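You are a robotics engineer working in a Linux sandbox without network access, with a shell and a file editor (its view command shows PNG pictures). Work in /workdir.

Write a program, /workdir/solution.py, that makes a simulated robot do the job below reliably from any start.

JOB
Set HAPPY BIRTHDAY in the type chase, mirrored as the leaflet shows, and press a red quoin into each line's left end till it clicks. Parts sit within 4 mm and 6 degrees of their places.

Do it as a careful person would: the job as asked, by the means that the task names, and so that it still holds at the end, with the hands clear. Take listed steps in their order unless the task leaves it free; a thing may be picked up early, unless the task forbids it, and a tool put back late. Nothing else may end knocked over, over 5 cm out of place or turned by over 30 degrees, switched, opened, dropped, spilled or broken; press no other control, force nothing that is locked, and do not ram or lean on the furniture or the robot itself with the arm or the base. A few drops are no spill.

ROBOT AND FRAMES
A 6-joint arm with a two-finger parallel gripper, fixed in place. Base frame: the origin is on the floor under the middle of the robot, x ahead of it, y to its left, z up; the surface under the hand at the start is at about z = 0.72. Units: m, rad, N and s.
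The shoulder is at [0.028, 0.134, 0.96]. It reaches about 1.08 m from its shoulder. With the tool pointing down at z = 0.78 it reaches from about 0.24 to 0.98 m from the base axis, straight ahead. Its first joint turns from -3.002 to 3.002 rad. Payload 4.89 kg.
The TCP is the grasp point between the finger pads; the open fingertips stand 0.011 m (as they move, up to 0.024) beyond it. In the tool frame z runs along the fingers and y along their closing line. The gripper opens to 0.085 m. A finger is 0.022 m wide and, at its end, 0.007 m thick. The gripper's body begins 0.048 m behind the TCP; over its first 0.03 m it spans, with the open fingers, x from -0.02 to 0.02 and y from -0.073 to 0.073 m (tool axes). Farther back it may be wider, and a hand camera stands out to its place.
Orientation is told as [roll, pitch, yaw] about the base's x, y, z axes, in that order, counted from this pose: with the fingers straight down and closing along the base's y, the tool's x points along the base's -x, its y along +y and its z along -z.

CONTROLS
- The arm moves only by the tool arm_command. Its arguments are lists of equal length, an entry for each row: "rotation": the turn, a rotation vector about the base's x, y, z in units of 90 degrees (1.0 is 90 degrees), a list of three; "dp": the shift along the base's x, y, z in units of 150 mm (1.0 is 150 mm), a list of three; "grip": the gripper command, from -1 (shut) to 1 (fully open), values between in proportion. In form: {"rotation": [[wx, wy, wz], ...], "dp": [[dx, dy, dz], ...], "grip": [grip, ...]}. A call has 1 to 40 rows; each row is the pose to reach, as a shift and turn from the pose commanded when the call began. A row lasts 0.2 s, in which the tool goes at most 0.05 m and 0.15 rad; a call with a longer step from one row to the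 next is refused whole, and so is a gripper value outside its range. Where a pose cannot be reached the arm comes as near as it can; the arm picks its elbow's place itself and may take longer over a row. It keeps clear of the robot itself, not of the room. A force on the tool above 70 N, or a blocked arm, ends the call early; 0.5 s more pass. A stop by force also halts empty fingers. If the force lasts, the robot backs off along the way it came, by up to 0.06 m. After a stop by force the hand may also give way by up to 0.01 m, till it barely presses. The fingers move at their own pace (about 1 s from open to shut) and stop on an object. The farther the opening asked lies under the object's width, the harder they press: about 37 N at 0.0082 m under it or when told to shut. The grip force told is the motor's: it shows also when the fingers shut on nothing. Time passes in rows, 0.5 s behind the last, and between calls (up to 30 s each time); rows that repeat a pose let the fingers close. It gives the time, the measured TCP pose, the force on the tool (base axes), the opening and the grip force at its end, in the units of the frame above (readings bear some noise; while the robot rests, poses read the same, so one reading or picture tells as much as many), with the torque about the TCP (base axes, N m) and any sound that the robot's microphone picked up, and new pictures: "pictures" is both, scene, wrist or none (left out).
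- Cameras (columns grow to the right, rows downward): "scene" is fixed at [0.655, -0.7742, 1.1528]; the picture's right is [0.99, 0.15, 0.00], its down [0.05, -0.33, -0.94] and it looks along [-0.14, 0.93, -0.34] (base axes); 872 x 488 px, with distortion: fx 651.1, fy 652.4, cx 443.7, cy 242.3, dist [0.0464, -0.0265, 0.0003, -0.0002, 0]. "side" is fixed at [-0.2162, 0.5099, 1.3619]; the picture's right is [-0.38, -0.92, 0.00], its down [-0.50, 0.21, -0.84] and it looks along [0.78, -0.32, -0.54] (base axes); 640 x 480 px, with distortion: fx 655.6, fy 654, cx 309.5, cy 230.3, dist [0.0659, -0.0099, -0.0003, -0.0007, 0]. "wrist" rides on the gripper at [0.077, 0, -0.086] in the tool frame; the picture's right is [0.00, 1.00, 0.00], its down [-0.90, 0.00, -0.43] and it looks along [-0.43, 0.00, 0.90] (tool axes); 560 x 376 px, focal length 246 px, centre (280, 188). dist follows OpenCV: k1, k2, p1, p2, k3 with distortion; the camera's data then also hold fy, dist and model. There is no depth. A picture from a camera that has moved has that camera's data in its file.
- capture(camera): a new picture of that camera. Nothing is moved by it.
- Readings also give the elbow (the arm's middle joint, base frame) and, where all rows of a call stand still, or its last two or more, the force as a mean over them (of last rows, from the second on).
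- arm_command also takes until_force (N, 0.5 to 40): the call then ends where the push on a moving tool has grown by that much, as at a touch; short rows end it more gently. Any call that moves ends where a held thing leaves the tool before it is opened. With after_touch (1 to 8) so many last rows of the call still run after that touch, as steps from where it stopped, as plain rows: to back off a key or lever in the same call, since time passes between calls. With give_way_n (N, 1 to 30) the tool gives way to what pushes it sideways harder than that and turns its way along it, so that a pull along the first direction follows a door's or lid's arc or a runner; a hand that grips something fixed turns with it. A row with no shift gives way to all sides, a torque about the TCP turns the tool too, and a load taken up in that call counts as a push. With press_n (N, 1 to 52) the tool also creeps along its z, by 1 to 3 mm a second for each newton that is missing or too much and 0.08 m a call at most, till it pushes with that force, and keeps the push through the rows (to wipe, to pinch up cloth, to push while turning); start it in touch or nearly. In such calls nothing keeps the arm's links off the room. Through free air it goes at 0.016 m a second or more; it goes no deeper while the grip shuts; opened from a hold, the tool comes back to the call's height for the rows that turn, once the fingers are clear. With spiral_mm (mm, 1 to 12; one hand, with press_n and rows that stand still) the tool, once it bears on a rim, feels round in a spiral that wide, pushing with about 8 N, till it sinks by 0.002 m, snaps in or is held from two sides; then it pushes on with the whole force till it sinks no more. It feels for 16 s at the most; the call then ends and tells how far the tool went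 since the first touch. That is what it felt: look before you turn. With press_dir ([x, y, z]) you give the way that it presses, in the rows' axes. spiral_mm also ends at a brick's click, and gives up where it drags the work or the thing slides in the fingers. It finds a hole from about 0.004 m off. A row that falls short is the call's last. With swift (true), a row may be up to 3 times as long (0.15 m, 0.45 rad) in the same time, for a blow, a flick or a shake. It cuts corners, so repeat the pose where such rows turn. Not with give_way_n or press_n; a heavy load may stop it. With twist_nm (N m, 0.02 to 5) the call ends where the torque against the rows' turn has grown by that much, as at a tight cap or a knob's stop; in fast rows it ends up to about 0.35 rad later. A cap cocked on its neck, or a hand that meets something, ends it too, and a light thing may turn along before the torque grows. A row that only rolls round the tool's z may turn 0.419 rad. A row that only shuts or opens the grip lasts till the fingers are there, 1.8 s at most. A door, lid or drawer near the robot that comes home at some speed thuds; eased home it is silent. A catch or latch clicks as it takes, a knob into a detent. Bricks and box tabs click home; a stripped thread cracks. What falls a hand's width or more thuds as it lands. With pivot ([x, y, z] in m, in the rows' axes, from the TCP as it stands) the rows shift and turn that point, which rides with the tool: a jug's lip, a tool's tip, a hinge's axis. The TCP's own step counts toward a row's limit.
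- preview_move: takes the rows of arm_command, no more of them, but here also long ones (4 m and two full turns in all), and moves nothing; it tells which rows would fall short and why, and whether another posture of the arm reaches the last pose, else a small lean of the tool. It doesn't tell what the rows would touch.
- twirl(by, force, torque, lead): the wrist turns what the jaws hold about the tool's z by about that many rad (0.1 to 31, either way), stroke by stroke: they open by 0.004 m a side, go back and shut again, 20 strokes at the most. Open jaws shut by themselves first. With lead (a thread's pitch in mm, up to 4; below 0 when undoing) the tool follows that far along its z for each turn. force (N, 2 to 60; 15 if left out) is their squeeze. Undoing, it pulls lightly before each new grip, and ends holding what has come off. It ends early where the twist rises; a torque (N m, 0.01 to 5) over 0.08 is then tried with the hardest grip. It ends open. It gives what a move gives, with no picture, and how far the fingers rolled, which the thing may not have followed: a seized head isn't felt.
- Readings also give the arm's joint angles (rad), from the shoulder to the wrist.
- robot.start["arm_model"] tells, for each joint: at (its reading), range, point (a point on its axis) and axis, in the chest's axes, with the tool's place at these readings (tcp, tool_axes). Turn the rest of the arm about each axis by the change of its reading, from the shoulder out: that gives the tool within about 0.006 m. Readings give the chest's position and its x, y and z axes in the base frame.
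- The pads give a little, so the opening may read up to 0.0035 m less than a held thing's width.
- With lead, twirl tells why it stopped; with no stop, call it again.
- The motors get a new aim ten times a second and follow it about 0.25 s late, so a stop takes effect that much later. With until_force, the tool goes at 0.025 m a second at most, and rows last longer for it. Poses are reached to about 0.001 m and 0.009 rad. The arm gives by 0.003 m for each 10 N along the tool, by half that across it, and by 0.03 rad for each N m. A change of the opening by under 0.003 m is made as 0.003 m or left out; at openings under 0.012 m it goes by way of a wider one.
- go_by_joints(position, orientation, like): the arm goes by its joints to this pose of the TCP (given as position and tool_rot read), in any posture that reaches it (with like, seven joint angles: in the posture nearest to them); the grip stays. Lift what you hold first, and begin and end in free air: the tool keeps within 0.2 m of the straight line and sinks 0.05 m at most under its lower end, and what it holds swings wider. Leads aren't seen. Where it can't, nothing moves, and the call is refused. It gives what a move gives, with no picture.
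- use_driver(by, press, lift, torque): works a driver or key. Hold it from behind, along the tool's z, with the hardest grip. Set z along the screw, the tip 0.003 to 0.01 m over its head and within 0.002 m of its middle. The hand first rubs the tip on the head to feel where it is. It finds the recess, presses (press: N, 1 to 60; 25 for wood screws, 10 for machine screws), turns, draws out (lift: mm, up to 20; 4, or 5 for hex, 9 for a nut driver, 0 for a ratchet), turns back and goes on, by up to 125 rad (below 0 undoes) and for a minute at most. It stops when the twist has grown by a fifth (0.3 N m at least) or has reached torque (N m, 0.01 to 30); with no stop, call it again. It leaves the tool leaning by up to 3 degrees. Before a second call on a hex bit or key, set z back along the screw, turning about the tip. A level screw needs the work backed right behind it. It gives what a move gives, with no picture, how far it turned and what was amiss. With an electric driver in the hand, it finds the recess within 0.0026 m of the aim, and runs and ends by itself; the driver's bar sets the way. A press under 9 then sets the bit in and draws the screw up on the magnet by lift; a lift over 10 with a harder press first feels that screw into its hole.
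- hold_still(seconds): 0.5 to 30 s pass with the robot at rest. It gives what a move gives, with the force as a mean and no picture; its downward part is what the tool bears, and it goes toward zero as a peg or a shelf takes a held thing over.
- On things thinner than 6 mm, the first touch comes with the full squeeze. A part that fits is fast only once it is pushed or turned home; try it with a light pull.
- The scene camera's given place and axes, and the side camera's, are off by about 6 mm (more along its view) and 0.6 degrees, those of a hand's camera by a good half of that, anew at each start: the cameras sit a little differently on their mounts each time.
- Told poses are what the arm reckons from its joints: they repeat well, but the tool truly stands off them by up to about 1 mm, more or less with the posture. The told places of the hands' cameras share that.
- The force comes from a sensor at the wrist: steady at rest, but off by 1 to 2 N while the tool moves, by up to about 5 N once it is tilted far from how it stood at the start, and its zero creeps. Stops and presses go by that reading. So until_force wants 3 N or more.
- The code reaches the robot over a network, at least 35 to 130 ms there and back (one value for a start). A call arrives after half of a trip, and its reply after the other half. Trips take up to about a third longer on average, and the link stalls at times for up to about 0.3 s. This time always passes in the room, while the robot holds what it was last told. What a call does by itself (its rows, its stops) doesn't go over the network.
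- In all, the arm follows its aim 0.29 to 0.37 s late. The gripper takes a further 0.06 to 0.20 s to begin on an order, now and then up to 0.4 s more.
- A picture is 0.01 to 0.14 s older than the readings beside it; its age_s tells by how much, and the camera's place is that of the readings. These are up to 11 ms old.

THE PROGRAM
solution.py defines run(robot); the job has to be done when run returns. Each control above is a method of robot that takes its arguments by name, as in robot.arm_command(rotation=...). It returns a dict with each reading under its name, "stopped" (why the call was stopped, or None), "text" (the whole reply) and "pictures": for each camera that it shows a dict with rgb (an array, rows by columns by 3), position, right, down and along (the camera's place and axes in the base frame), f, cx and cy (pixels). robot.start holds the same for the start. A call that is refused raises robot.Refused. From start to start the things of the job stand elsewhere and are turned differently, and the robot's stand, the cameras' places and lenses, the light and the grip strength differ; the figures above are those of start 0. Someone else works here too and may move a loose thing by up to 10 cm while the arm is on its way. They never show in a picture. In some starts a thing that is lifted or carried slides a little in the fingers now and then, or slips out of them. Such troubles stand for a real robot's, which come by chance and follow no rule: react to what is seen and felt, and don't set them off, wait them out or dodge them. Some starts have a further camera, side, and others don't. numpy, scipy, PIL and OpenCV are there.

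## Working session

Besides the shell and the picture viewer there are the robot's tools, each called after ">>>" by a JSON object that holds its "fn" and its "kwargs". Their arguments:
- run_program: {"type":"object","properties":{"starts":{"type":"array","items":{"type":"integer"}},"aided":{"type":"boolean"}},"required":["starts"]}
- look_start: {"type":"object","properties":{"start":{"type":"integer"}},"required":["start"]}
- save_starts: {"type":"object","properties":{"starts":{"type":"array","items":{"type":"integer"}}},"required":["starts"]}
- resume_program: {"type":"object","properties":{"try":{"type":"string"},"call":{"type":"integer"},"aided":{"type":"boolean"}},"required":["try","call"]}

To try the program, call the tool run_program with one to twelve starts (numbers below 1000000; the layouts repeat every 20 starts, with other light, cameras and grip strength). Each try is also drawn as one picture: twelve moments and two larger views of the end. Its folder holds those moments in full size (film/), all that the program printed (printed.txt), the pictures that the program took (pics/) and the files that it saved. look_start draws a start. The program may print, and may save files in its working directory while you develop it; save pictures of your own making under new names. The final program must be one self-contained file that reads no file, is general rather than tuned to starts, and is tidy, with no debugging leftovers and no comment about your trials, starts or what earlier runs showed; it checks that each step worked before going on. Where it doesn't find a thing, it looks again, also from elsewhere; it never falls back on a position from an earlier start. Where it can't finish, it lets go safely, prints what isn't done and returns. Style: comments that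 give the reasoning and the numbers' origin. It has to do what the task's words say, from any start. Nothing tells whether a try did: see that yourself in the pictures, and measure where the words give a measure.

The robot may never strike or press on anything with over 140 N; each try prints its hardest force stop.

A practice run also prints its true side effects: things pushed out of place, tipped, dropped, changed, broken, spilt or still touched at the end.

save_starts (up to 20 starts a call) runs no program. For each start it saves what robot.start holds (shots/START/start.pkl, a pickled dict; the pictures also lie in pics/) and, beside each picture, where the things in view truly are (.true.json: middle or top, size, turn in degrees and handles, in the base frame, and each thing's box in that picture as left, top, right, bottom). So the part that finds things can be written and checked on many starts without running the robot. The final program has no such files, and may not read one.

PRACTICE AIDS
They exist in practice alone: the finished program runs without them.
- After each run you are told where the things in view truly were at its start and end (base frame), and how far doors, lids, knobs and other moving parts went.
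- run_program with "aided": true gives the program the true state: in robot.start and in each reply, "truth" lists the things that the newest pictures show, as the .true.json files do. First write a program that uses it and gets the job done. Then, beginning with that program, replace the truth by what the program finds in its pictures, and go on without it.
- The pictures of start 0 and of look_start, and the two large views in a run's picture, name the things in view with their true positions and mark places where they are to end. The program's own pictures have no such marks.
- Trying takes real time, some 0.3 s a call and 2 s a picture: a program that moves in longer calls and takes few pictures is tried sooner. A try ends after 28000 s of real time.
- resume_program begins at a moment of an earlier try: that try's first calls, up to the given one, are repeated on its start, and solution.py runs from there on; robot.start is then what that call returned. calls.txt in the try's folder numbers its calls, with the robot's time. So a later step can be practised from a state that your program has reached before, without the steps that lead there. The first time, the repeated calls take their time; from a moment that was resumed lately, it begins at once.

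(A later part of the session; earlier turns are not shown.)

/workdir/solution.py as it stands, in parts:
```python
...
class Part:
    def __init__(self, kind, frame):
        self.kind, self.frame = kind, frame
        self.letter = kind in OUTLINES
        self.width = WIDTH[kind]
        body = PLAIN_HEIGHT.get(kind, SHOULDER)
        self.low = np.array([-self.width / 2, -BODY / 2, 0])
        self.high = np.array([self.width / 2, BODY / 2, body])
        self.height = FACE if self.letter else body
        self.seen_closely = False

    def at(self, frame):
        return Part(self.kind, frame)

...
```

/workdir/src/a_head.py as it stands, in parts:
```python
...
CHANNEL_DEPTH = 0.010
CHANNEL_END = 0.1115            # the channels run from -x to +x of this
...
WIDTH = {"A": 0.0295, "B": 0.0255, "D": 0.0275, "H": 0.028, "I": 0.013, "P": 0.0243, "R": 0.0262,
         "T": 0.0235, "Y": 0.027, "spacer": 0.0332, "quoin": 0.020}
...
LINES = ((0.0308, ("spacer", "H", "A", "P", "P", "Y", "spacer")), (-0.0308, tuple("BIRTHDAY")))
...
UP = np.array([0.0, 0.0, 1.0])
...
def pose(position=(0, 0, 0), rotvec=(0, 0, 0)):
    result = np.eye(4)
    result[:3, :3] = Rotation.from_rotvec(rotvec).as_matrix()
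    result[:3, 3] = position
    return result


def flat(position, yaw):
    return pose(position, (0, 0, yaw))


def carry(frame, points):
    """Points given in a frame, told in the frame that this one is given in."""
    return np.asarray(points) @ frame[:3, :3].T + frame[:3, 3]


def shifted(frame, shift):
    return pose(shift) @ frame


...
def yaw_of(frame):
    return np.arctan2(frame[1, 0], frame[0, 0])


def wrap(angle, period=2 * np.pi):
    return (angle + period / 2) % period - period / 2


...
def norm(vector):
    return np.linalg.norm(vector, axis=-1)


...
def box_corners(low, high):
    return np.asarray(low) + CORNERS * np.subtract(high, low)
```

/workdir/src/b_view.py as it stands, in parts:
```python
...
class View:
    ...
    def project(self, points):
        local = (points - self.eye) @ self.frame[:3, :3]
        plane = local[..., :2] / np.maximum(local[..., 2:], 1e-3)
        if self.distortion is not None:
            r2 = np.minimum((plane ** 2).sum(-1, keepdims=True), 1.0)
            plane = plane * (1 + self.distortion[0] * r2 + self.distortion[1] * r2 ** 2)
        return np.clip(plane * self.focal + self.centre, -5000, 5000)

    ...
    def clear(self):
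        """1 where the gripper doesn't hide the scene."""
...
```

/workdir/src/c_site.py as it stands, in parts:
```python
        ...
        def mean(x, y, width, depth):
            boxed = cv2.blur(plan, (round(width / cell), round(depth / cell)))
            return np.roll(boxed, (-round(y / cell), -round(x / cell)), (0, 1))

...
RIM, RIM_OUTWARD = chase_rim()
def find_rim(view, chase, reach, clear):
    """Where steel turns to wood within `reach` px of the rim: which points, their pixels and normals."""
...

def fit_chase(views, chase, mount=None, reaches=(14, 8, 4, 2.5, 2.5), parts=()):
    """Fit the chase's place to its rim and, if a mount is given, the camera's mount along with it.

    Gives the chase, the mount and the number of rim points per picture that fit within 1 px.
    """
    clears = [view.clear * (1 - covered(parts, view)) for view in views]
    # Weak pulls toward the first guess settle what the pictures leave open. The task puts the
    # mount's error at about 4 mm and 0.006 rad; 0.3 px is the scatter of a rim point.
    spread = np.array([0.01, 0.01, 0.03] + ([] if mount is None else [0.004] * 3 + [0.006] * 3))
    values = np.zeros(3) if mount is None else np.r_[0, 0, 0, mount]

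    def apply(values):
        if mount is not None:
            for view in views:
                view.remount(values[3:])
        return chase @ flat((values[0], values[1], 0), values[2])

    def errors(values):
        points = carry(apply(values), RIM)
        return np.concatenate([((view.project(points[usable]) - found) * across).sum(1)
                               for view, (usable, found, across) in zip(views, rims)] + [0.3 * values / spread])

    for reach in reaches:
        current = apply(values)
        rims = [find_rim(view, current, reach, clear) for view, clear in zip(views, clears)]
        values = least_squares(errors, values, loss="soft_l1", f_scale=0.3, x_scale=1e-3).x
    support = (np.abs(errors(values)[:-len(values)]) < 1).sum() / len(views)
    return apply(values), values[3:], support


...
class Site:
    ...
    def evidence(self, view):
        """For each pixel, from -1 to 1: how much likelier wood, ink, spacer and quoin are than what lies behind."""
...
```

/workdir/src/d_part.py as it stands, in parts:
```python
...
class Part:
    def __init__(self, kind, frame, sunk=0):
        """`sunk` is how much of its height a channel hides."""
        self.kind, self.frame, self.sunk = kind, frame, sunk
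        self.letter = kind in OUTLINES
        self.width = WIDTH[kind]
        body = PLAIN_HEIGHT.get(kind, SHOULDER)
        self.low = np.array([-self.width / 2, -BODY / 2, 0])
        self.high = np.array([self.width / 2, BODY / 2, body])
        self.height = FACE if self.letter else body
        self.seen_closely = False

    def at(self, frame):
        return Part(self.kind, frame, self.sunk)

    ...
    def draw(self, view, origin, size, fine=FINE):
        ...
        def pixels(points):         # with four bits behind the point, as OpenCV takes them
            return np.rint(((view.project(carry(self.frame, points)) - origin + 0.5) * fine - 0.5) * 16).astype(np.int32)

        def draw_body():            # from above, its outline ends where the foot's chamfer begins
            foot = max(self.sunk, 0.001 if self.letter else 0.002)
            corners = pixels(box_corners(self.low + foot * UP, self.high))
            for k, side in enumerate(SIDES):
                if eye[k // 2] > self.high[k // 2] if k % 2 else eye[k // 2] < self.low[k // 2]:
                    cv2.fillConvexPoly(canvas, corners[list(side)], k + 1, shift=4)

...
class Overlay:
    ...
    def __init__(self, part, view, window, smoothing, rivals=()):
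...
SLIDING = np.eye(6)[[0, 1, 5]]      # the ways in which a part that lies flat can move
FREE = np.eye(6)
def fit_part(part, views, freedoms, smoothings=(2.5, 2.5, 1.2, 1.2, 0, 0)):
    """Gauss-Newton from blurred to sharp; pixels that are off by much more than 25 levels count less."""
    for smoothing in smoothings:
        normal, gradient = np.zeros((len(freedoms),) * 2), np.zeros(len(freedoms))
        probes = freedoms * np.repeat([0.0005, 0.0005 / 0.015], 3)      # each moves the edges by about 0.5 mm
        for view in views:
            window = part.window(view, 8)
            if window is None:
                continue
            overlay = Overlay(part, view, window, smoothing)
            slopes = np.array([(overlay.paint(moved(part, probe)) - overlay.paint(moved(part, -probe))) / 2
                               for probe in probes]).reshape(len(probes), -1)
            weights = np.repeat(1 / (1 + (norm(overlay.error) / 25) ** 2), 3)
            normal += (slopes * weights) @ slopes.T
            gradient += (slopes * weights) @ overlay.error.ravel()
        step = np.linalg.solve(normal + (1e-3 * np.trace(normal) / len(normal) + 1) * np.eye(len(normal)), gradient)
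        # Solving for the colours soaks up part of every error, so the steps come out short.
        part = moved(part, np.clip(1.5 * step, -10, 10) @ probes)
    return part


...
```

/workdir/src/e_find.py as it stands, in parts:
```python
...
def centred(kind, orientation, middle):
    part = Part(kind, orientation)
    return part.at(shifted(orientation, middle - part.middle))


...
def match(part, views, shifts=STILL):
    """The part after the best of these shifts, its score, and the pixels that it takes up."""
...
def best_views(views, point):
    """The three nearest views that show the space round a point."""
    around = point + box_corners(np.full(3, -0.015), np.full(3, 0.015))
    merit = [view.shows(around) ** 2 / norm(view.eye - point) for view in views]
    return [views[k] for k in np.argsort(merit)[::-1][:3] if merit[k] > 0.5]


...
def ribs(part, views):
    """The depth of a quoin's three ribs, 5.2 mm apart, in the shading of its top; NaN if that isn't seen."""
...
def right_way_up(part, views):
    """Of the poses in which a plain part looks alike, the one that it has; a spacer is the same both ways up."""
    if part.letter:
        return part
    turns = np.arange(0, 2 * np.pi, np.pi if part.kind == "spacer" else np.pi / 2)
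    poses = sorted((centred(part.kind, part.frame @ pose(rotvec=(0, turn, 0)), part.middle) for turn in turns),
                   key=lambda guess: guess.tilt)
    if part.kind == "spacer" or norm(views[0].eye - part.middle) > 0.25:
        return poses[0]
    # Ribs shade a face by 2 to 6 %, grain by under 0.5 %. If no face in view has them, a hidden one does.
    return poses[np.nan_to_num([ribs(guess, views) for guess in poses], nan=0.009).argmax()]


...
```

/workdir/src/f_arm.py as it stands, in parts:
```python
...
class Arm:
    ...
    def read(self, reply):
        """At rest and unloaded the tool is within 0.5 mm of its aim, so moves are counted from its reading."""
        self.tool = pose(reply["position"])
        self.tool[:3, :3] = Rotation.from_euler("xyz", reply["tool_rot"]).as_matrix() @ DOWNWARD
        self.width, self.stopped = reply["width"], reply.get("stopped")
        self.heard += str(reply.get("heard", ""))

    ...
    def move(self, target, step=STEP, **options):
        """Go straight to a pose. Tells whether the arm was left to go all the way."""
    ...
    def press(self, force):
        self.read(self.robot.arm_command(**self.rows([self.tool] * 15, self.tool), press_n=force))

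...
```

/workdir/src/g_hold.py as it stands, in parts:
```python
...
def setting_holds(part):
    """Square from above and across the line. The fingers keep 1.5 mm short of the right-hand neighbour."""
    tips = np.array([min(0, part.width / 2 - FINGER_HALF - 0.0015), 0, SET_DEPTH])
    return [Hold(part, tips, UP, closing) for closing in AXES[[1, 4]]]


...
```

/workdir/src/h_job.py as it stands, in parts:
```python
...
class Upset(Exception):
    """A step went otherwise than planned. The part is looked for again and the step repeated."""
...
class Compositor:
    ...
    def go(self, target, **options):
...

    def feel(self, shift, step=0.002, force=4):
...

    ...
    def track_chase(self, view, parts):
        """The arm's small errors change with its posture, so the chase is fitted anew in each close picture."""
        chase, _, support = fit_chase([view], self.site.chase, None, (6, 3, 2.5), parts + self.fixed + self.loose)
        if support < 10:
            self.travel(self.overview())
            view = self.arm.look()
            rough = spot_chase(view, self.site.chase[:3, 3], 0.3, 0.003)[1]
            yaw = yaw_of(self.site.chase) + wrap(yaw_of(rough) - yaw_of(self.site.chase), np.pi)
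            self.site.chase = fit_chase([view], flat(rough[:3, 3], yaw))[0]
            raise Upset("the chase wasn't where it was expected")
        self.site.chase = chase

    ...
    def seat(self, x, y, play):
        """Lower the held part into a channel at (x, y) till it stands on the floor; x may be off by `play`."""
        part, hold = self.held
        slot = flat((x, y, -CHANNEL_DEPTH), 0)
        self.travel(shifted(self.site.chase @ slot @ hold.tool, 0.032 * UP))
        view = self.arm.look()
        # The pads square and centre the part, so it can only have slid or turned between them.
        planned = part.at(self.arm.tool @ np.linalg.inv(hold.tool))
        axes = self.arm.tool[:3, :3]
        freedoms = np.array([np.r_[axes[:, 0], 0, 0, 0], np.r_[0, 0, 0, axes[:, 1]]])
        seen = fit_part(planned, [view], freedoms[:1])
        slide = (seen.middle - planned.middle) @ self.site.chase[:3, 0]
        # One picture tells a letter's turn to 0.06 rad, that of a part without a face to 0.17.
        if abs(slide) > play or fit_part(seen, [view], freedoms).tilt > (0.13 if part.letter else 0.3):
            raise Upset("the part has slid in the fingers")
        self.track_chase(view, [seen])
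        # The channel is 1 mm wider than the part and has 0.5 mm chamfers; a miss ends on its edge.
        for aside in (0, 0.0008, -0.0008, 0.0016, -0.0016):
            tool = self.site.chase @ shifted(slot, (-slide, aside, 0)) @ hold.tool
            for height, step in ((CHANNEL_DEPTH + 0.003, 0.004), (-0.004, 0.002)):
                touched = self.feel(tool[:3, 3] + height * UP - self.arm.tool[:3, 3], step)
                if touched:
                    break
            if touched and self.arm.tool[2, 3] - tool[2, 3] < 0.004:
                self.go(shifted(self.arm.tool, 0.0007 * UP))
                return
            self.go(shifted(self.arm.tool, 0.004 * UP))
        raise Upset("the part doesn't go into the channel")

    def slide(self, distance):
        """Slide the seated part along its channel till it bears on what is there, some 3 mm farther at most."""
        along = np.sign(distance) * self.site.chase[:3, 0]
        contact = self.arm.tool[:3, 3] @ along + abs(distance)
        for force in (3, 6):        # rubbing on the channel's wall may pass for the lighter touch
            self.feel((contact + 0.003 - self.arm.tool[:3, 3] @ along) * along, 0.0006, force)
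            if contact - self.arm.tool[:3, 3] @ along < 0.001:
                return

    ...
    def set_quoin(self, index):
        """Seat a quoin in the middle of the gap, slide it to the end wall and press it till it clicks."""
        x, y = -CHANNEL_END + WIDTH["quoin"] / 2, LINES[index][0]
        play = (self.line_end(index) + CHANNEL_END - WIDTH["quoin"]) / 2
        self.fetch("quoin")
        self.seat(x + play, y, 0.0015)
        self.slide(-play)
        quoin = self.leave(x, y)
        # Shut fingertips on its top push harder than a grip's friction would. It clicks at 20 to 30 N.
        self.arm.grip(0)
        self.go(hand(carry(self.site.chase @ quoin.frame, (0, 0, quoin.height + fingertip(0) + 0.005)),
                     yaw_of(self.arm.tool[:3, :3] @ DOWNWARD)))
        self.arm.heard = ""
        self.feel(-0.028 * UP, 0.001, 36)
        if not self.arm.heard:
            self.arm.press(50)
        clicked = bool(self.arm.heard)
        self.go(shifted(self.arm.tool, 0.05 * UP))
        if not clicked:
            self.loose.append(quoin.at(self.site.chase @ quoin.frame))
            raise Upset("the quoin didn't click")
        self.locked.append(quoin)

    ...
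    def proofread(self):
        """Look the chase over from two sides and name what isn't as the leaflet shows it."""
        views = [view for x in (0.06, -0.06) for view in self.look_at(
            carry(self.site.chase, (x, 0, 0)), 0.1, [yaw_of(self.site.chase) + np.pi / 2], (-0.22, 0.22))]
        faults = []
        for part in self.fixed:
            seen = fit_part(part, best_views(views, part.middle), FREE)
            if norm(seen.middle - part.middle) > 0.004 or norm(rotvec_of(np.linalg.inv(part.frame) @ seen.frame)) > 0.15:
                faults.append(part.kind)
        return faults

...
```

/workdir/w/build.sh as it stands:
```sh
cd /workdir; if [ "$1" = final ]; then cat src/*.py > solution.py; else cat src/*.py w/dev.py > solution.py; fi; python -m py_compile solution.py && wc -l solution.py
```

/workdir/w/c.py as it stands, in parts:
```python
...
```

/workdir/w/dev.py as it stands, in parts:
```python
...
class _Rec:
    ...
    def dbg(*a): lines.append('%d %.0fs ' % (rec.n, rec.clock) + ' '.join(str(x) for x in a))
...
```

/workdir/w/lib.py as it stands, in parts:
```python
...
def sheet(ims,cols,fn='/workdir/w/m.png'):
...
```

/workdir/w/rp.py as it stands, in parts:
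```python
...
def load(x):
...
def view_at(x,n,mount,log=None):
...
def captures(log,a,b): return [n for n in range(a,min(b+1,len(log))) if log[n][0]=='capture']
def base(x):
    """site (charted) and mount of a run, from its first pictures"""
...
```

```bash
cd /workdir/w && cat > qq.py <<'E'
from rp import *
import re,warnings; warnings.simplefilter('ignore')
import collections
out=collections.defaultdict(list); ih=collections.defaultdict(list)
for x in ('222','228','225','223'):
    d,log=load(x); txt=open(d+'/dbg.txt').read().splitlines()
    c,yaw,m=eval([l for l in txt if ' find_chase ' in l][0].split('find_chase ')[1]); m=np.array(m)/1000
    chase=flat(np.array(c)/1000,yaw)
    L=[l for l in txt if ' leave ' in l]; nominal=[]
    for y,kinds in LINES:
        e=CHANNEL_END
        for k in kinds: nominal.append((k,e-WIDTH[k]/2,y)); e-=WIDTH[k]
    nominal+=[('quoin',-0.1015,LINES[0][0]),('quoin',-0.1015,LINES[x!='222'][0])]
    done=[]
    for l,(k,xx,y) in zip(L,nominal):
        v=view_at(x,int(l.split()[0]),m,log); done.append(Part(k,chase@flat((xx,y,-0.01),0)))
        ch,_,sup=fit_chase([v],chase,None,(6,3,2.5),done)
        for sunk in (0,0.01,0.016):
            p=Part(k,ch@flat((xx,y,-0.01+0.0015*(k=='quoin')),0),sunk); q=fit_part(p,[v],SLIDING); r=np.linalg.inv(p.frame)@q.frame
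            out[k if k in('quoin','spacer') else 'L',sunk].append(np.r_[r[:2,3]*1000,np.degrees(yaw_of(r)),sup])
    for i,l in enumerate(txt):
        g=re.match(r"(\d+) \d+s pick \(True, '(\w+)\[.*', (\[.*\]),",l)
        if not g or 'put_down' in txt[i+1] or 'slipped' in txt[i+1]: continue
        n=captures(log,int(g[1]),9999)[0]; v=view_at(x,n,m,log); p=Part(g[2],np.eye(4))
        for h in setting_holds(p):
            q=p.at(v.tool@np.linalg.inv(h.tool))
            if abs(wrap(yaw_of(q.frame)-yaw))<1: best=q
        ax=v.tool[:3,:3]; F=np.array([np.r_[ax[:,0],0,0,0],np.r_[ax[:,2],0,0,0]])
        a=fit_part(best,[v],F[:1]); b=fit_part(a,[v],F,(1.2,0,0,0,0,0))
        ih[x,g[2] if g[2] in('quoin','spacer') else 'L'].append('%s %.1f|%.1f,%.1f'%(g[2][0],(a.middle-best.middle)@ax[:,0]*1000,(b.middle-best.middle)@ax[:,0]*1000,(b.middle-best.middle)@ax[:,2]*1000))
for k,v in sorted(out.items()): print(k,np.mean(v,0).round(1),np.std(v,0).round(1),np.abs(v).max(0).round(1),np.min(v,0)[3])
for k,v in ih.items(): print(k,'  '.join(v))
E
python qq.py
```

```text
('L', 0) [-0.2  0.1  0.1 35.7] [0.6 0.3 0.3 5.6] [ 1.6  0.8  0.9 47. ] 20.0
('L', 0.01) [-0.2  0.1  0.1 35.7] [0.6 0.3 0.3 5.6] [ 1.6  0.8  1.  47. ] 20.0
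('L', 0.016) [-0.2  0.1  0.1 35.7] [0.6 0.3 0.4 5.6] [ 1.6  0.8  1.2 47. ] 20.0
('quoin', 0) [ 0.2 -0.1 -0.  37. ] [0.5 0.4 0.6 8.4] [ 1.5  0.6  1.4 41. ] 15.0
('quoin', 0.01) [-0.  -0.  -0.2 37. ] [0.3 0.4 1.3 8.4] [ 0.6  0.6  2.7 41. ] 15.0
('quoin', 0.016) [ 0.6 -0.1  0.1 37. ] [0.4 0.4 0.4 8.4] [ 1.4  0.6  0.8 41. ] 15.0
('spacer', 0) [-0.4 -0.1  0.4 29.1] [0.8 0.2 0.4 9.2] [ 1.8  0.6  0.9 39. ] 18.0
('spacer', 0.01) [-0.2 -0.1  0.2 29.1] [0.8 0.2 0.4 9.2] [ 1.7  0.5  1.  39. ] 18.0
('spacer', 0.016) [-0.2 -0.1  0.2 29.1] [0.7 0.2 0.4 9.2] [ 1.4  0.5  0.7 39. ] 18.0
('222', 'spacer') s -0.0|1.0,-1.1  s -0.8|0.4,-1.4
('222', 'L') H -0.4|-2.6,3.3  A -0.1|-0.3,0.3  P 0.3|-0.3,0.9  P -2.1|-1.3,-1.1  P -0.6|-1.0,0.5  Y -0.6|-0.1,-0.6  B -0.2|-1.6,1.9  I -0.6|-0.8,0.4  R -0.2|-1.1,1.4  T -0.3|0.4,-0.9  H -0.4|-0.7,1.0  D -0.6|-0.8,0.2  A -1.5|-1.7,0.2  Y 0.2|-0.1,0.4
('222', 'quoin') q -0.2|-0.7,0.6  q -2.0|-0.8,-1.6  q 0.1|-0.6,0.9  q -1.2|-0.7,-0.8  q -0.5|-1.3,1.2  q -0.4|-0.4,-0.1  q -0.5|-1.1,0.9  q -1.4|-0.6,-1.2
('228', 'spacer') s 0.3|-0.1,0.5  s 0.3|-0.3,0.8
('228', 'L') H -0.5|-2.7,3.4  A -0.2|-2.4,2.9  P -0.0|-0.6,0.8  P 0.1|-1.7,2.9  Y -0.4|0.5,-1.5  B -0.9|-2.5,1.9  I 0.4|0.1,0.4  R -0.6|-3.1,3.6  T -0.4|0.3,-0.9  H -1.3|-1.6,0.8  D 1.1|-0.2,2.8  A -0.6|0.1,-1.0  Y 0.5|0.4,0.1
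('228', 'quoin') q -0.9|-0.6,-0.4  q -0.2|0.5,-1.2  q -0.0|-1.2,1.4  q -0.1|-1.3,1.3
('225', 'spacer') s 1.2|1.2,0.1  s -0.8|-0.5,-0.4
('225', 'L') H -0.6|-0.7,0.3  A -1.1|-1.1,-0.0  P 1.7|-0.2,2.8  P -0.4|-1.1,1.0  Y -0.2|-0.7,0.7  B -0.1|-1.1,1.3  I -0.1|1.0,-1.4  R -0.9|-2.5,2.3  T 0.6|0.4,0.2  H -1.8|-2.6,1.1  H -0.9|-1.5,1.2  D -1.1|-1.7,0.9  A 1.2|-0.5,2.7  Y -0.7|-0.7,-0.1
('225', 'quoin') q -0.3|-1.1,0.9  q -1.1|-1.3,0.3
('223', 'spacer') s 0.3|-0.2,0.6  s 0.9|-0.3,1.5
('223', 'L') H -0.9|-3.0,3.1  A 0.0|-0.1,0.3  A -1.0|-1.1,0.1  P -0.7|-1.6,1.5  P 0.2|-0.6,1.2  Y -0.2|-1.5,1.9  B -0.1|-2.3,2.4  I -0.3|-0.9,0.7  R -1.1|-2.8,2.5  T -0.1|0.7,-1.1  H -1.3|-2.6,2.3  D -1.6|-3.4,2.4  A -0.8|-2.2,1.9  Y -0.5|-0.7,0.3
('223', 'quoin') q -1.1|-1.8,0.9  q -0.8|-1.5,0.8
```

View /workdir/start0/pics/000_side.png

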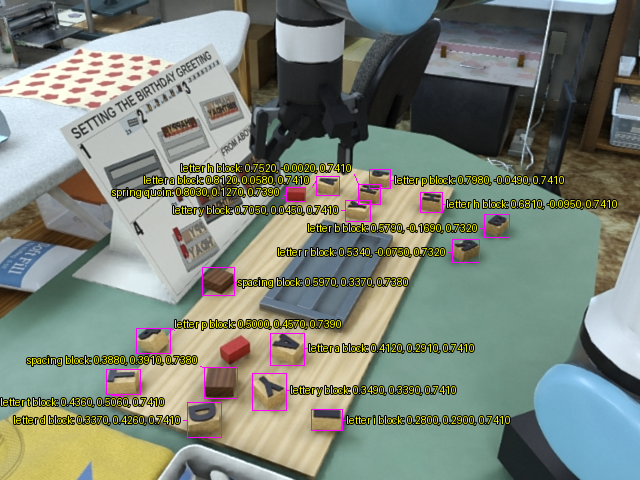

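```bash
cd /workdir && ls start0 start0/pics runs/010_start228; grep -c "" runs/010_start228/printed.txt; cd w; python c.py 228 76 86; grep -E "^(7[0-9]|8[0-9]|9[0-9]|1[01][0-9]) " ../runs/010_start228/dbg.txt | cut -c1-160; for s in 222 223 225 228; do grep -E " seat |track_chase" ../runs/010_start$s/dbg.txt | awk '/track/{n=$1} /seat/{printf "%d ", $1-n}'; echo; done
```

```text
runs/010_start228:
calls.txt
dbg.txt
film
film.png
log.pkl
pics
printed.txt
solution.py

start0:
pics

start0/pics:
000_scene.json
000_scene.png
000_side.json
000_side.png
000_wrist.json
000_wrist.png
4
76 preview_move False 
77 preview_move False 
78 3 dp [ 46.3 -15.9 -29.5] {} -> [342.7 651.1 794.3] [ 0.   -0.   -2.79] F [-0.5 -0.2  0.2] w54.0 t89  
79 2 dp [-0.3 -0.7 -6.4] {} -> [341.8 650.3 787.7] [ 0.   -0.   -2.79] F [-0.2 -0.7  0.4] w54.0 t90  
80 7 dp [  0.6   0.1 -23.8] {'until_force': 6} -> [342.8 649.7 764.1] [ 0.   -0.   -2.79] F [-0.4 -0.1  0. ] w54.0 t92  
81 2 dp [0. 0. 0.] {} -> [342.8 649.7 764.2] [ 0.   -0.   -2.79] F [-0.4 -0.3  0.3] w36.0 t94  
82 5 dp [ 0.  0. 12.] {'until_force': 12} -> [343.  650.6 775.9] [ 0.   -0.   -2.79] F [ 0.  -0.1 -0.2] w36.0 t95  
83 preview_move False 
84 2 dp [ 0.   0.  33.1] {} -> [342.7 650.2 809.6] [ 0.   -0.   -2.79] F [-0.1  0.   0. ] w36.0 t96  
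85 6 dp [ 181.2 -110.6   -0.7] {} -> [523.6 539.1 808.1] [ 0.   -0.    3.14] F [-0.1 -0.3 -0.3] w24.0 t98 stopped in row 6: the held thing left the tool; the commanded pose is now the measured one 
86 2 dp [0.  0.  5.8] {} -> [523.8 539.3 813.8] [ 0.    0.   -3.14] F [ 0.  -0.1 -0.4] w24.0 t99  
75 87s inspect (17, 17)
75 87s look_again ('spacer[342, 652, 738] yaw20 tilt0', 'spacer[342, 650, 738] yaw20 tilt0*')
82 95s pick (True, 'spacer[342, 650, 738] yaw20 tilt0', [0.0, 0.0, 35.1], 36.0)
85 98s PRINT spacer: the part slipped out of the fingers
102 110s inspect (16, 17)
108 132s inspect (16, 17)
108 132s look_again ('spacer[524, 539, 743] yaw0 tilt0', 'spacer[524, 539, 743] yaw0 tilt0*')
115 142s pick (True, 'spacer[524, 539, 743] yaw0 tilt0', [0.0, 0.0, 35.1], 36.0)
119 144s track_chase ([432.0, 509.2], np.float64(-0.14), -0.3, np.float64(0.3))
3 3 3 3 3 3 3 3 3 3 3 3 3 3 3 3 3 
3 3 3 3 3 3 3 3 3 3 3 3 3 3 3 3 3 
3 3 3 3 3 3 3 3 3 3 3 3 3 3 3 3 3 
3 3 3 3 9 3 3 3 3 3 3 3 3 3 3 9 6 
```

```bash
cd /workdir/w && cat > qq.py <<'E'
from rp import *
import re,warnings; warnings.simplefilter('ignore')
x='228'; d,log=load(x); txt=open(d+'/dbg.txt').read().splitlines()
c,yaw,m=eval([l for l in txt if ' find_chase ' in l][0].split('find_chase ')[1]); m=np.array(m)/1000
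chase=flat(np.array(c)/1000,yaw); ims=[]
for n in (562,590):
    v=view_at(x,n,m,log); im=v.rgb*(0.6+0.4*v.clear[...,None])
    u,f,a=find_rim(v,chase,6,v.clear)
    for q in v.project(carry(chase,RIM)): cv2.circle(im,tuple(int(round(a)) for a in q),1,(255,0,0),-1)
    for q in f: cv2.circle(im,tuple(int(round(a)) for a in q),1,(0,255,0),-1)
    ims.append(im); print(u.sum())
sheet(ims,2)
E
python qq.py
```

```text
10
31
```

View /workdir/w/m.png

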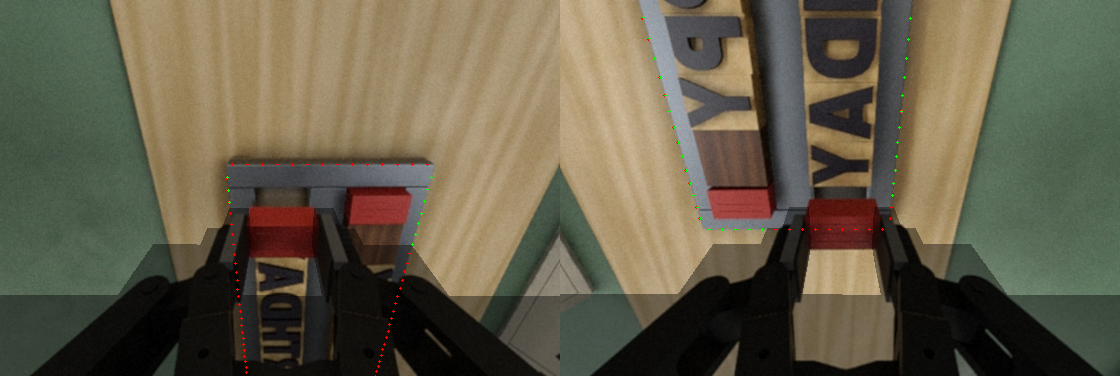

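```bash
cd /workdir && cat > w/ed.py <<'E'
def sub(f,a,b):
    f='/workdir/src/'+f if '/' not in f else f
    s=open(f).read(); assert s.count(a)==1,(f,a,s.count(a)); open(f,'w').write(s.replace(a,b))
def between(f,a,z,b):
    f='/workdir/src/'+f if '/' not in f else f
    s=open(f).read(); assert s.count(a)==1,(f,a,s.count(a)); i=s.index(a); j=s.index(z,i+1) if z else len(s); open(f,'w').write(s[:i]+b+s[j:])
E
cd w && python - <<'E'
from ed import *
sub('d_part.py','''    def __init__(self, kind, frame, sunk=0):
        """`sunk` is how much of its height a channel hides."""
        self.kind, self.frame, self.sunk = kind, frame, sunk
''','''    def __init__(self, kind, frame):
        self.kind, self.frame = kind, frame
''')
sub('d_part.py','Part(self.kind, frame, self.sunk)','Part(self.kind, frame)')
sub('d_part.py','''            foot = max(self.sunk, 0.001 if self.letter else 0.002)
            corners = pixels(box_corners(self.low + foot * UP, self.high))
''','''            corners = pixels(box_corners(self.low + (0.001 if self.letter else 0.002) * UP, self.high))
''')
sub('c_site.py','''reaches=(14, 8, 4, 2.5, 2.5), parts=()):''','''reaches=(14, 8, 4, 2.5, 2.5), doubt=0.01, parts=()):''')
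sub('c_site.py','''    # Weak pulls toward the first guess settle what the pictures leave open. The task puts the
    # mount's error at about 4 mm and 0.006 rad; 0.3 px is the scatter of a rim point.
    spread = np.array([0.01, 0.01, 0.03] +''','''    # Pulls toward the first guess, as weak as the doubt in it is large, settle what the pictures leave
    # open. The task puts the mount's error at about 4 mm and 0.006 rad; a rim point scatters by 0.3 px.
    spread = np.array([doubt, doubt, 3 * doubt] +''')
sub('h_job.py','''(6, 3, 2.5), parts + self.fixed + self.loose)
        if support < 10:
''','''(6, 3, 2.5), 0.001, parts + self.fixed + self.loose)
        if support < 4:         # even from beyond its end, with the fingers in the way, some 10 points show
''')
sub('e_find.py','''    poses = sorted((centred(part.kind, part.frame @ pose(rotvec=(0, turn, 0)), part.middle) for turn in turns),
                   key=lambda guess: guess.tilt)
    if part.kind == "spacer" or norm(views[0].eye - part.middle) > 0.25:
        return poses[0]
    # Ribs shade a face by 2 to 6 %, grain by under 0.5 %. If no face in view has them, a hidden one does.
    return poses[np.nan_to_num([ribs(guess, views) for guess in poses], nan=0.009).argmax()]
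''','''    poses = [centred(part.kind, part.frame @ pose(rotvec=(0, turn, 0)), part.middle) for turn in turns]
    poses = np.roll(poses, -np.argmin([guess.tilt for guess in poses]))
    if part.kind == "spacer" or norm(views[0].eye - part.middle) > 0.25:
        return poses[0]
    # Ribs shade a face by 1 to 3 %, grain by under 0.4 %. If no face in view has them, the next one round is tried.
    return poses[np.nan_to_num([ribs(guess, views) for guess in poses], nan=0.005).argmax()]
''')
between('h_job.py','''        # The channel is 1 mm wider than the part and has''','''    def slide(self''','''        # The channel is 1 mm wider than the part, whose foot is chamfered. A miss ends on an edge, 9 to
        # 10 mm too high; a part that has slid down in the fingers meets the floor up to 5 mm early.
        for aside in ((0, 0), (0, 0.8), (0, -0.8), (-1.2, 0), (1.2, 0), (0, 1.6), (0, -1.6)):
            tool = self.site.chase @ shifted(slot, np.append(aside, 0) / 1000 - (slide, 0, 0)) @ hold.tool
            for height, step in ((CHANNEL_DEPTH + 0.006, 0.004), (-0.004, 0.002)):
                touched = self.feel(tool[:3, 3] + height * UP - self.arm.tool[:3, 3], step)
                if touched:
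                    break
            early = self.arm.tool[2, 3] - tool[2, 3]
            if touched and early < 0.0065:
                self.go(shifted(self.arm.tool, 0.0007 * UP))
                return
            self.go(shifted(self.arm.tool, max(0.003, CHANNEL_DEPTH + 0.006 - early) * UP))
        raise Upset("the part doesn't go into the channel")

''')
between('h_job.py','''        self.feel(-0.028 * UP, 0.001, 36)''','''            self.loose.append(quoin.at''','''        self.feel(-0.028 * UP, 0.0015, 36)
        if not self.arm.heard:
            self.arm.press(50)
        clicked = bool(self.arm.heard)
        self.arm.move(shifted(self.arm.tool, 0.07 * UP))    # up to 25 mm of this only unloads the arm
        if not clicked:
''')
between('h_job.py','''            seen = fit_part(part, best_views(views, part.middle), FREE)''','''                faults.append''','''            near = best_views(views, part.middle)
            seen = fit_part(part, near, SLIDING)
            _, score, area = match(seen, near)
            if norm(seen.middle - part.middle) > 0.003 or abs(wrap(yaw_of(seen.frame) - yaw_of(part.frame))) > 0.09 or score < 0.1 * area:
''')
sub('h_job.py','''        faults = []
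''','''        for view in views:
            view.evidence = self.site.evidence(view)
        faults = []
''')
E
cat > qq.py <<'E'
from rp import *
import re,warnings; warnings.simplefilter('ignore')
for x in ('228','225','223'):
    site,m,S,log,txt=base(x); chase=site.chase
    n=int([l for l in txt if 'Not done' in l][0].split()[0]); V=[view_at(x,k,m,log) for k in captures(log,n-12,n)]
    for v in V: v.evidence=site.evidence(v)
    o=[]
    for y,kinds in LINES:
        e=CHANNEL_END
        for k in kinds+('quoin',):
            xx=e-WIDTH[k]/2 if k!='quoin' else -0.1015; e-=WIDTH[k]
            p=Part(k,chase@flat((xx,y,-0.01),0)); B=best_views(V,p.middle)
            q=fit_part(p,B,SLIDING); r=np.linalg.inv(p.frame)@q.frame; _,s,a=match(q,B)
            o.append('%s %.1f,%.1f %.1f %.2f'%(k[0],*(r[:2,3]*1000),np.degrees(yaw_of(r)),s/a))
    print(x,' | '.join(o))
    print([round(s/a,2) for k in('H','spacer','quoin') for pt in ((0,0.09,-0.015),) for _,s,a in [match(Part(k,chase@flat(pt,0)),V)]])
E
python qq.py
```

```text
228 s 0.3,0.8 -0.3 0.76 | H -0.1,0.7 -0.6 0.55 | A -0.2,0.1 0.7 0.54 | P -0.5,0.7 1.2 0.40 | P -0.4,-0.3 0.6 0.44 | Y -0.7,0.6 0.1 0.57 | s -1.1,0.9 0.6 0.75 | q 0.2,0.7 0.3 0.65 | B 0.2,0.7 -0.0 0.67 | I 0.1,0.6 -0.2 0.57 | R 0.4,0.8 0.4 0.80 | T 0.0,1.1 0.1 0.82 | H -0.1,1.0 -0.3 0.81 | D 0.2,0.8 0.4 0.82 | A 0.3,1.0 -0.1 0.85 | Y -0.0,0.8 -0.1 0.83 | q 0.6,0.6 1.3 0.54
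[np.float64(-0.61), np.float64(-1.05), np.float64(-1.27)]
225 s 0.9,0.6 -0.0 0.79 | H 0.5,0.1 -0.2 0.65 | A 0.4,-0.1 0.1 0.61 | P 0.0,0.7 0.9 0.51 | P 0.1,0.3 0.6 0.54 | Y -0.2,0.7 -0.1 0.63 | s -0.5,0.6 0.2 0.76 | q 0.4,0.8 0.5 0.64 | B 0.8,0.1 -0.2 0.75 | I 0.7,0.2 -0.2 0.60 | R 0.8,0.4 0.6 0.85 | T 0.6,0.8 -0.1 0.83 | H 0.4,0.6 -0.1 0.84 | D 0.7,0.7 0.0 0.86 | A 0.6,0.3 -0.0 0.89 | Y 0.3,0.9 -0.3 0.86 | q 0.5,0.6 1.0 0.51
[np.float64(-0.59), np.float64(-1.08), np.float64(-1.31)]
223 s 0.7,0.7 -0.1 0.74 | H 0.2,0.6 -0.3 0.55 | A 0.0,0.7 0.3 0.56 | P -0.1,0.6 1.3 0.39 | P -0.2,0.6 0.4 0.47 | Y -0.4,0.6 -0.2 0.59 | s -0.7,0.5 0.4 0.74 | q 0.5,0.7 0.8 0.63 | B 0.4,0.5 -0.4 0.66 | I 0.3,0.8 0.1 0.56 | R 0.5,0.2 0.4 0.81 | T 0.1,0.3 -0.1 0.82 | H -0.1,1.0 -0.0 0.82 | D 0.2,0.4 0.3 0.82 | A 0.2,0.7 0.2 0.86 | Y 0.0,0.8 -0.1 0.84 | q 0.7,0.7 0.2 0.48
[np.float64(-0.58), np.float64(-1.08), np.float64(-1.16)]
```

```bash
cd /workdir && sh w/build.sh
```

```text
1571 solution.py
```

>>> {"fn": "run_program", "kwargs": {"starts": [221,227,229,231,235]}}

```text
start 221: the program ran to its end; ended at 913 s after 771 calls; force stops 0; side effects: none; picture: runs/011_start221/film.png
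truly, at the start (base frame, m): spacing block middle [0.167, 0.657, 0.738], turned 121.0 degrees; letter h block middle [0.683, 0.63, 0.741], turned 0.0 degrees; letter a block middle [0.442, 0.454, 0.732], turned -128.0 degrees; letter p block middle [0.749, 0.63, 0.741], turned 0.0 degrees; letter p block middle [0.127, 0.747, 0.741], turned 178.0 degrees; letter y block middle [0.617, 0.63, 0.741], turned 0.0 degrees; spacing block middle [0.47, 0.719, 0.738], turned 1.0 degrees; letter b block middle [0.636, 0.349, 0.732], turned -37.0 degrees; letter i block middle [0.144, 0.391, 0.732], turned -53.0 degrees; letter r block middle [0.62, 0.444, 0.732], turned 9.0 degrees; letter t block middle [0.238, 0.645, 0.741], turned -177.0 degrees; letter h block middle [0.579, 0.373, 0.732], turned -150.0 degrees; letter d block middle [0.153, 0.595, 0.741], turned -88.0 degrees; letter a block middle [0.683, 0.715, 0.741], turned 0.0 degrees; letter y block middle [0.134, 0.534, 0.741], turned -74.0 degrees; spring quoin middle [0.628, 0.761, 0.739], turned -178.0 degrees
truly, at the end (base frame, m): spacing block middle [0.36, 0.641, 0.743], turned 180.0 degrees; letter h block middle [0.496, 0.641, 0.746], turned 0.0 degrees; letter a block middle [0.385, 0.58, 0.746], turned 0.0 degrees; letter p block middle [0.416, 0.641, 0.746], turned 0.0 degrees; letter p block middle [0.441, 0.641, 0.746], turned 0.0 degrees; letter y block middle [0.39, 0.641, 0.746], turned 0.0 degrees; spacing block middle [0.527, 0.641, 0.743], turned 0.0 degrees; letter b block middle [0.531, 0.58, 0.746], turned 0.0 degrees; letter i block middle [0.512, 0.58, 0.746], turned 0.0 degrees; letter r block middle [0.492, 0.579, 0.746], turned 0.0 degrees; letter t block middle [0.467,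 0.579, 0.746], turned 0.0 degrees; letter h block middle [0.442, 0.58, 0.746], turned -180.0 degrees; letter d block middle [0.414, 0.58, 0.746], turned 0.0 degrees; letter a block middle [0.468, 0.641, 0.746], turned 0.0 degrees; letter y block middle [0.357, 0.579, 0.746], turned 0.0 degrees; spring quoin middle [0.332, 0.641, 0.745], turned -180.0 degrees
122 161s PRINT A: the part slipped out of the fingers
145 179s PRINT A: moving it to get a grip for setting
232 288s PRINT P: moving it to get a grip for setting
357 447s PRINT B: the part has slid in the fingers
445 549s PRINT T: not where it was; looking round
553 675s PRINT A: moving it to get a grip for setting
574 704s PRINT A: moving it to get a grip for setting
646 798s PRINT quoin: moving it to get a grip for setting
770 909s PRINT HAPPY BIRTHDAY is set and both quoins have clicked.

start 227: the program ran to its end; ended at 732 s after 635 calls; force stops 0; side effects: none; picture: runs/011_start227/film.png
truly, at the start (base frame, m): spacing block middle [0.283, 0.571, 0.738], turned -171.0 degrees; letter h block middle [0.733, 0.58, 0.741], turned 0.0 degrees; letter a block middle [0.291, 0.445, 0.741], turned 80.0 degrees; letter p block middle [0.799, 0.58, 0.741], turned 0.0 degrees; letter p block middle [0.236, 0.727, 0.738], turned 48.0 degrees; letter y block middle [0.67, 0.552, 0.741], turned -100.0 degrees; spacing block middle [0.516, 0.719, 0.738], turned -106.0 degrees; letter b block middle [0.719, 0.442, 0.741], turned 101.0 degrees; letter i block middle [0.151, 0.51, 0.741], turned 167.0 degrees; letter r block middle [0.815, 0.43, 0.738], turned 22.0 degrees; letter t block middle [0.097, 0.676, 0.734], turned -6.0 degrees; letter h block middle [0.631, 0.451, 0.741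], turned 179.0 degrees; letter d block middle [0.141, 0.603, 0.741], turned 154.0 degrees; letter a block middle [0.733, 0.665, 0.741], turned 0.0 degrees; letter y block middle [0.205, 0.382, 0.732], turned -82.0 degrees; spring quoin middle [0.644, 0.693, 0.739], turned 178.0 degrees
truly, at the end (base frame, m): spacing block middle [0.577, 0.591, 0.743], turned 180.0 degrees; letter h block middle [0.733, 0.58, 0.741], turned 0.0 degrees; letter a block middle [0.518, 0.591, 0.746], turned 0.0 degrees; letter p block middle [0.466, 0.591, 0.746], turned 0.0 degrees; letter p block middle [0.49, 0.59, 0.746], turned 0.0 degrees; letter y block middle [0.44, 0.591, 0.746], turned 0.0 degrees; spacing block middle [0.408, 0.591, 0.743], turned -90.0 degrees; letter b block middle [0.581, 0.529, 0.746], turned 0.0 degrees; letter i block middle [0.562, 0.529, 0.746], turned 180.0 degrees; letter r block middle [0.542, 0.529, 0.746], turned 0.0 degrees; letter t block middle [0.288, 0.617, 0.741], turned -169.0 degrees; letter h block middle [0.546, 0.59, 0.746], turned 180.0 degrees; letter d block middle [0.141, 0.603, 0.741], turned 154.0 degrees; letter a block middle [0.733, 0.665, 0.741], turned 0.0 degrees; letter y block middle [0.205, 0.382, 0.732], turned -82.0 degrees; spring quoin middle [0.644, 0.693, 0.739], turned 178.0 degrees
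163 208s PRINT P: moving it to get a grip for setting
344 429s PRINT T: moving it to get a grip for setting
364 452s PRINT T: not where it was; looking round
449 542s PRINT T: not where it was; looking round
634 729s PRINT Not done: a part wasn't made out. Still to be set: T, H, D, A, Y, quoin, quoin.

start 229: the program ran to its end; ended at 895 s after 752 calls; force stops 0; side effects: none; picture: runs/011_start229/film.png
truly, at the start (base frame, m): spacing block middle [0.072, 0.681, 0.735], turned -73.0 degrees; letter h block middle [0.683, 0.53, 0.741], turned 0.0 degrees; letter a block middle [0.257, 0.385, 0.739], turned -58.0 degrees; letter p block middle [0.749, 0.53, 0.741], turned 0.0 degrees; letter p block middle [0.131, 0.538, 0.741], turned 163.0 degrees; letter y block middle [0.603, 0.544, 0.741], turned 179.0 degrees; spacing block middle [0.274, 0.641, 0.738], turned -103.0 degrees; letter b block middle [0.604, 0.3, 0.732], turned -94.0 degrees; letter i block middle [0.057, 0.442, 0.726], turned 5.0 degrees; letter r block middle [0.664, 0.361, 0.732], turned -87.0 degrees; letter t block middle [0.272, 0.552, 0.741], turned 88.0 degrees; letter h block middle [0.591, 0.25, 0.732], turned 83.0 degrees; letter d block middle [0.194, 0.665, 0.741], turned 84.0 degrees; letter a block middle [0.683, 0.615, 0.741], turned 0.0 degrees; letter y block middle [0.1, 0.304, 0.732], turned 65.0 degrees; spring quoin middle [0.617, 0.615, 0.739], turned 0.0 degrees
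truly, at the end (base frame, m): spacing block middle [0.36, 0.54, 0.743], turned 180.0 degrees; letter h block middle [0.496, 0.541, 0.746], turned 0.0 degrees; letter a block middle [0.468, 0.541, 0.746], turned 0.0 degrees; letter p block middle [0.416, 0.54, 0.746], turned 0.0 degrees; letter p block middle [0.441, 0.541, 0.746], turned 0.0 degrees; letter y block middle [0.39, 0.54, 0.746], turned 0.0 degrees; spacing block middle [0.527, 0.54, 0.743], turned 180.0 degrees; letter b block middle [0.531, 0.479, 0.746], turned 0.0 degrees; letter i block middle [0.512, 0.479, 0.746], turned 180.0 degrees; letter r block middle [0.492, 0.479, 0.746], turned 0.0 degrees; letter t block middle [0.467, 0.479, 0.746], turned 0.0 degrees; letter h block middle [0.442, 0.48, 0.746], turned 180.0 degrees; letter d block middle [0.414, 0.479, 0.746], turned 0.0 degrees; letter a block middle [0.385, 0.479, 0.746], turned 0.0 degrees; letter y block middle [0.357, 0.479, 0.746], turned 0.0 degrees; spring quoin middle [0.331, 0.541, 0.745], turned 0.0 degrees
232 285s PRINT spacer: moving it to get a grip for setting
302 375s PRINT I: moving it to get a grip for setting
330 398s PRINT I: moving it to get a grip for setting
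354 423s PRINT I: moving it to get a grip for setting
485 595s PRINT D: the part slipped out of the fingers
504 613s PRINT D: not where it was; looking round
595 732s PRINT Y: the part slipped out of the fingers
672 800s PRINT quoin: the part has slid in the fingers
751 891s PRINT HAPPY BIRTHDAY is set and both quoins have clicked.

start 231: the program ran to its end; ended at 413 s after 342 calls; force stops 0; side effects: none; picture: runs/011_start231/film.png
truly, at the start (base frame, m): spacing block middle [0.392, 0.482, 0.738], turned 146.0 degrees; letter h block middle [0.787, 0.033, 0.741], turned -45.0 degrees; letter a block middle [0.389, 0.185, 0.732], turned -45.0 degrees; letter p block middle [0.834, -0.013, 0.741], turned -45.0 degrees; letter p block middle [0.543, 0.514, 0.732], turned 102.0 degrees; letter y block middle [0.763, 0.114, 0.741], turned 89.0 degrees; spacing block middle [0.725, 0.238, 0.738], turned -130.0 degrees; letter b block middle [0.713, 0.004, 0.741], turned -132.0 degrees; letter i block middle [0.301, 0.407, 0.741], turned 19.0 degrees; letter r block middle [0.563, -0.068, 0.732], turned -175.0 degrees; letter t block middle [0.515, 0.346, 0.741], turned -118.0 degrees; letter h block middle [0.645, -0.076, 0.732], turned 52.0 degrees; letter d block middle [0.336, 0.444, 0.741], turned -69.0 degrees; letter a block middle [0.847, 0.094, 0.741], turned -45.0 degrees; letter y block middle [0.378, 0.344, 0.741], turned -101.0 degrees; spring quoin middle [0.774, 0.182, 0.739], turned -157.0 degrees
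truly, at the end (base frame, m): spacing block middle [0.392, 0.482, 0.738], turned 146.0 degrees; letter h block middle [0.662, 0.173, 0.746], turned -45.0 degrees; letter a block middle [0.642, 0.194, 0.746], turned -45.0 degrees; letter p block middle [0.622, 0.212, 0.746], turned -45.0 degrees; letter p block middle [0.725, 0.237, 0.741], turned 55.0 degrees; letter y block middle [0.763, 0.114, 0.741], turned 89.0 degrees; spacing block middle [0.684, 0.151, 0.743], turned -45.0 degrees; letter b block middle [0.714, 0.004, 0.741], turned -132.0 degrees; letter i block middle [0.301, 0.407, 0.741], turned 19.0 degrees; letter r block middle [0.563, -0.068, 0.732], turned -175.0 degrees; letter t block middle [0.515, 0.346, 0.741], turned -118.0 degrees; letter h block middle [0.645, -0.076, 0.732], turned 52.0 degrees; letter d block middle [0.337, 0.444, 0.741], turned -69.0 degrees; letter a block middle [0.847, 0.093, 0.741], turned -45.0 degrees; letter y block middle [0.378, 0.344, 0.741], turned -101.0 degrees; spring quoin middle [0.774, 0.182, 0.739], turned -157.0 degrees
187 237s PRINT P: moving it to get a grip for setting
207 261s PRINT D: moving it to get a grip for setting
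227 284s PRINT A: moving it to get a grip for setting
247 306s PRINT P: moving it to get a grip for setting
267 328s PRINT P: moving it to get a grip for setting
287 350s PRINT P: moving it to get a grip for setting
307 372s PRINT P: moving it to get a grip for setting
327 394s PRINT P: moving it to get a grip for setting
341 412s PRINT Not done: a part couldn't be got into a grip for setting. Still to be set: P, Y, spacer, B, I,

start 235: the program ran to its end; ended at 937 s after 778 calls; force stops 0; side effects: none; picture: runs/011_start235/film.png
truly, at the start (base frame, m): spacing block middle [0.156, 0.535, 0.738], turned -19.0 degrees; letter h block middle [0.683, 0.53, 0.741], turned 0.0 degrees; letter a block middle [0.25, 0.514, 0.741], turned 129.0 degrees; letter p block middle [0.749, 0.53, 0.741], turned 0.0 degrees; letter p block middle [0.099, 0.649, 0.741], turned -1.0 degrees; letter y block middle [0.603, 0.541, 0.741], turned 81.0 degrees; spacing block middle [0.264, 0.65, 0.738], turned 119.0 degrees; letter b block middle [0.579, 0.364, 0.733], turned -168.0 degrees; letter i block middle [0.166, 0.426, 0.741], turned -55.0 degrees; letter r block middle [0.687, 0.375, 0.736], turned 102.0 degrees; letter t block middle [0.189, 0.678, 0.738], turned -3.0 degrees; letter h block middle [0.745, 0.456, 0.741], turned 118.0 degrees; letter d block middle [0.087, 0.523, 0.741], turned -86.0 degrees; letter a block middle [0.683, 0.615, 0.741], turned 0.0 degrees; letter y block middle [0.174, 0.316, 0.732], turned 128.0 degrees; spring quoin middle [0.556, 0.65, 0.739], turned -107.0 degrees
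truly, at the end (base frame, m): spacing block middle [0.36, 0.541, 0.743], turned 0.0 degrees; letter h block middle [0.496, 0.541, 0.746], turned 0.0 degrees; letter a block middle [0.468, 0.54, 0.746], turned 0.0 degrees; letter p block middle [0.441, 0.54, 0.746], turned 0.0 degrees; letter p block middle [0.416, 0.541, 0.746], turned 0.0 degrees; letter y block middle [0.39, 0.541, 0.746], turned 0.0 degrees; spacing block middle [0.527, 0.54, 0.743], turned 180.0 degrees; letter b block middle [0.531, 0.479, 0.746], turned 0.0 degrees; letter i block middle [0.512, 0.479, 0.746], turned 0.0 degrees; letter r block middle [0.492, 0.48, 0.746], turned 0.0 degrees; letter t block middle [0.467, 0.48, 0.746], turned 0.0 degrees; letter h block middle [0.441, 0.48, 0.746], turned 180.0 degrees; letter d block middle [0.414, 0.48, 0.746], turned 0.0 degrees; letter a block middle [0.385, 0.48, 0.746], turned 0.0 degrees; letter y block middle [0.357, 0.48, 0.746], turned -1.0 degrees; spring quoin middle [0.331, 0.541, 0.745], turned 180.0 degrees
280 343s PRINT A: moving it to get a grip for setting
365 452s PRINT R: the part slipped out of the fingers
468 554s PRINT A: moving it to get a grip for setting
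697 847s PRINT quoin: the part doesn't lie in its place
728 878s PRINT quoin: the part has slid in the fingers
777 934s PRINT HAPPY BIRTHDAY is set and both quoins have clicked.
```

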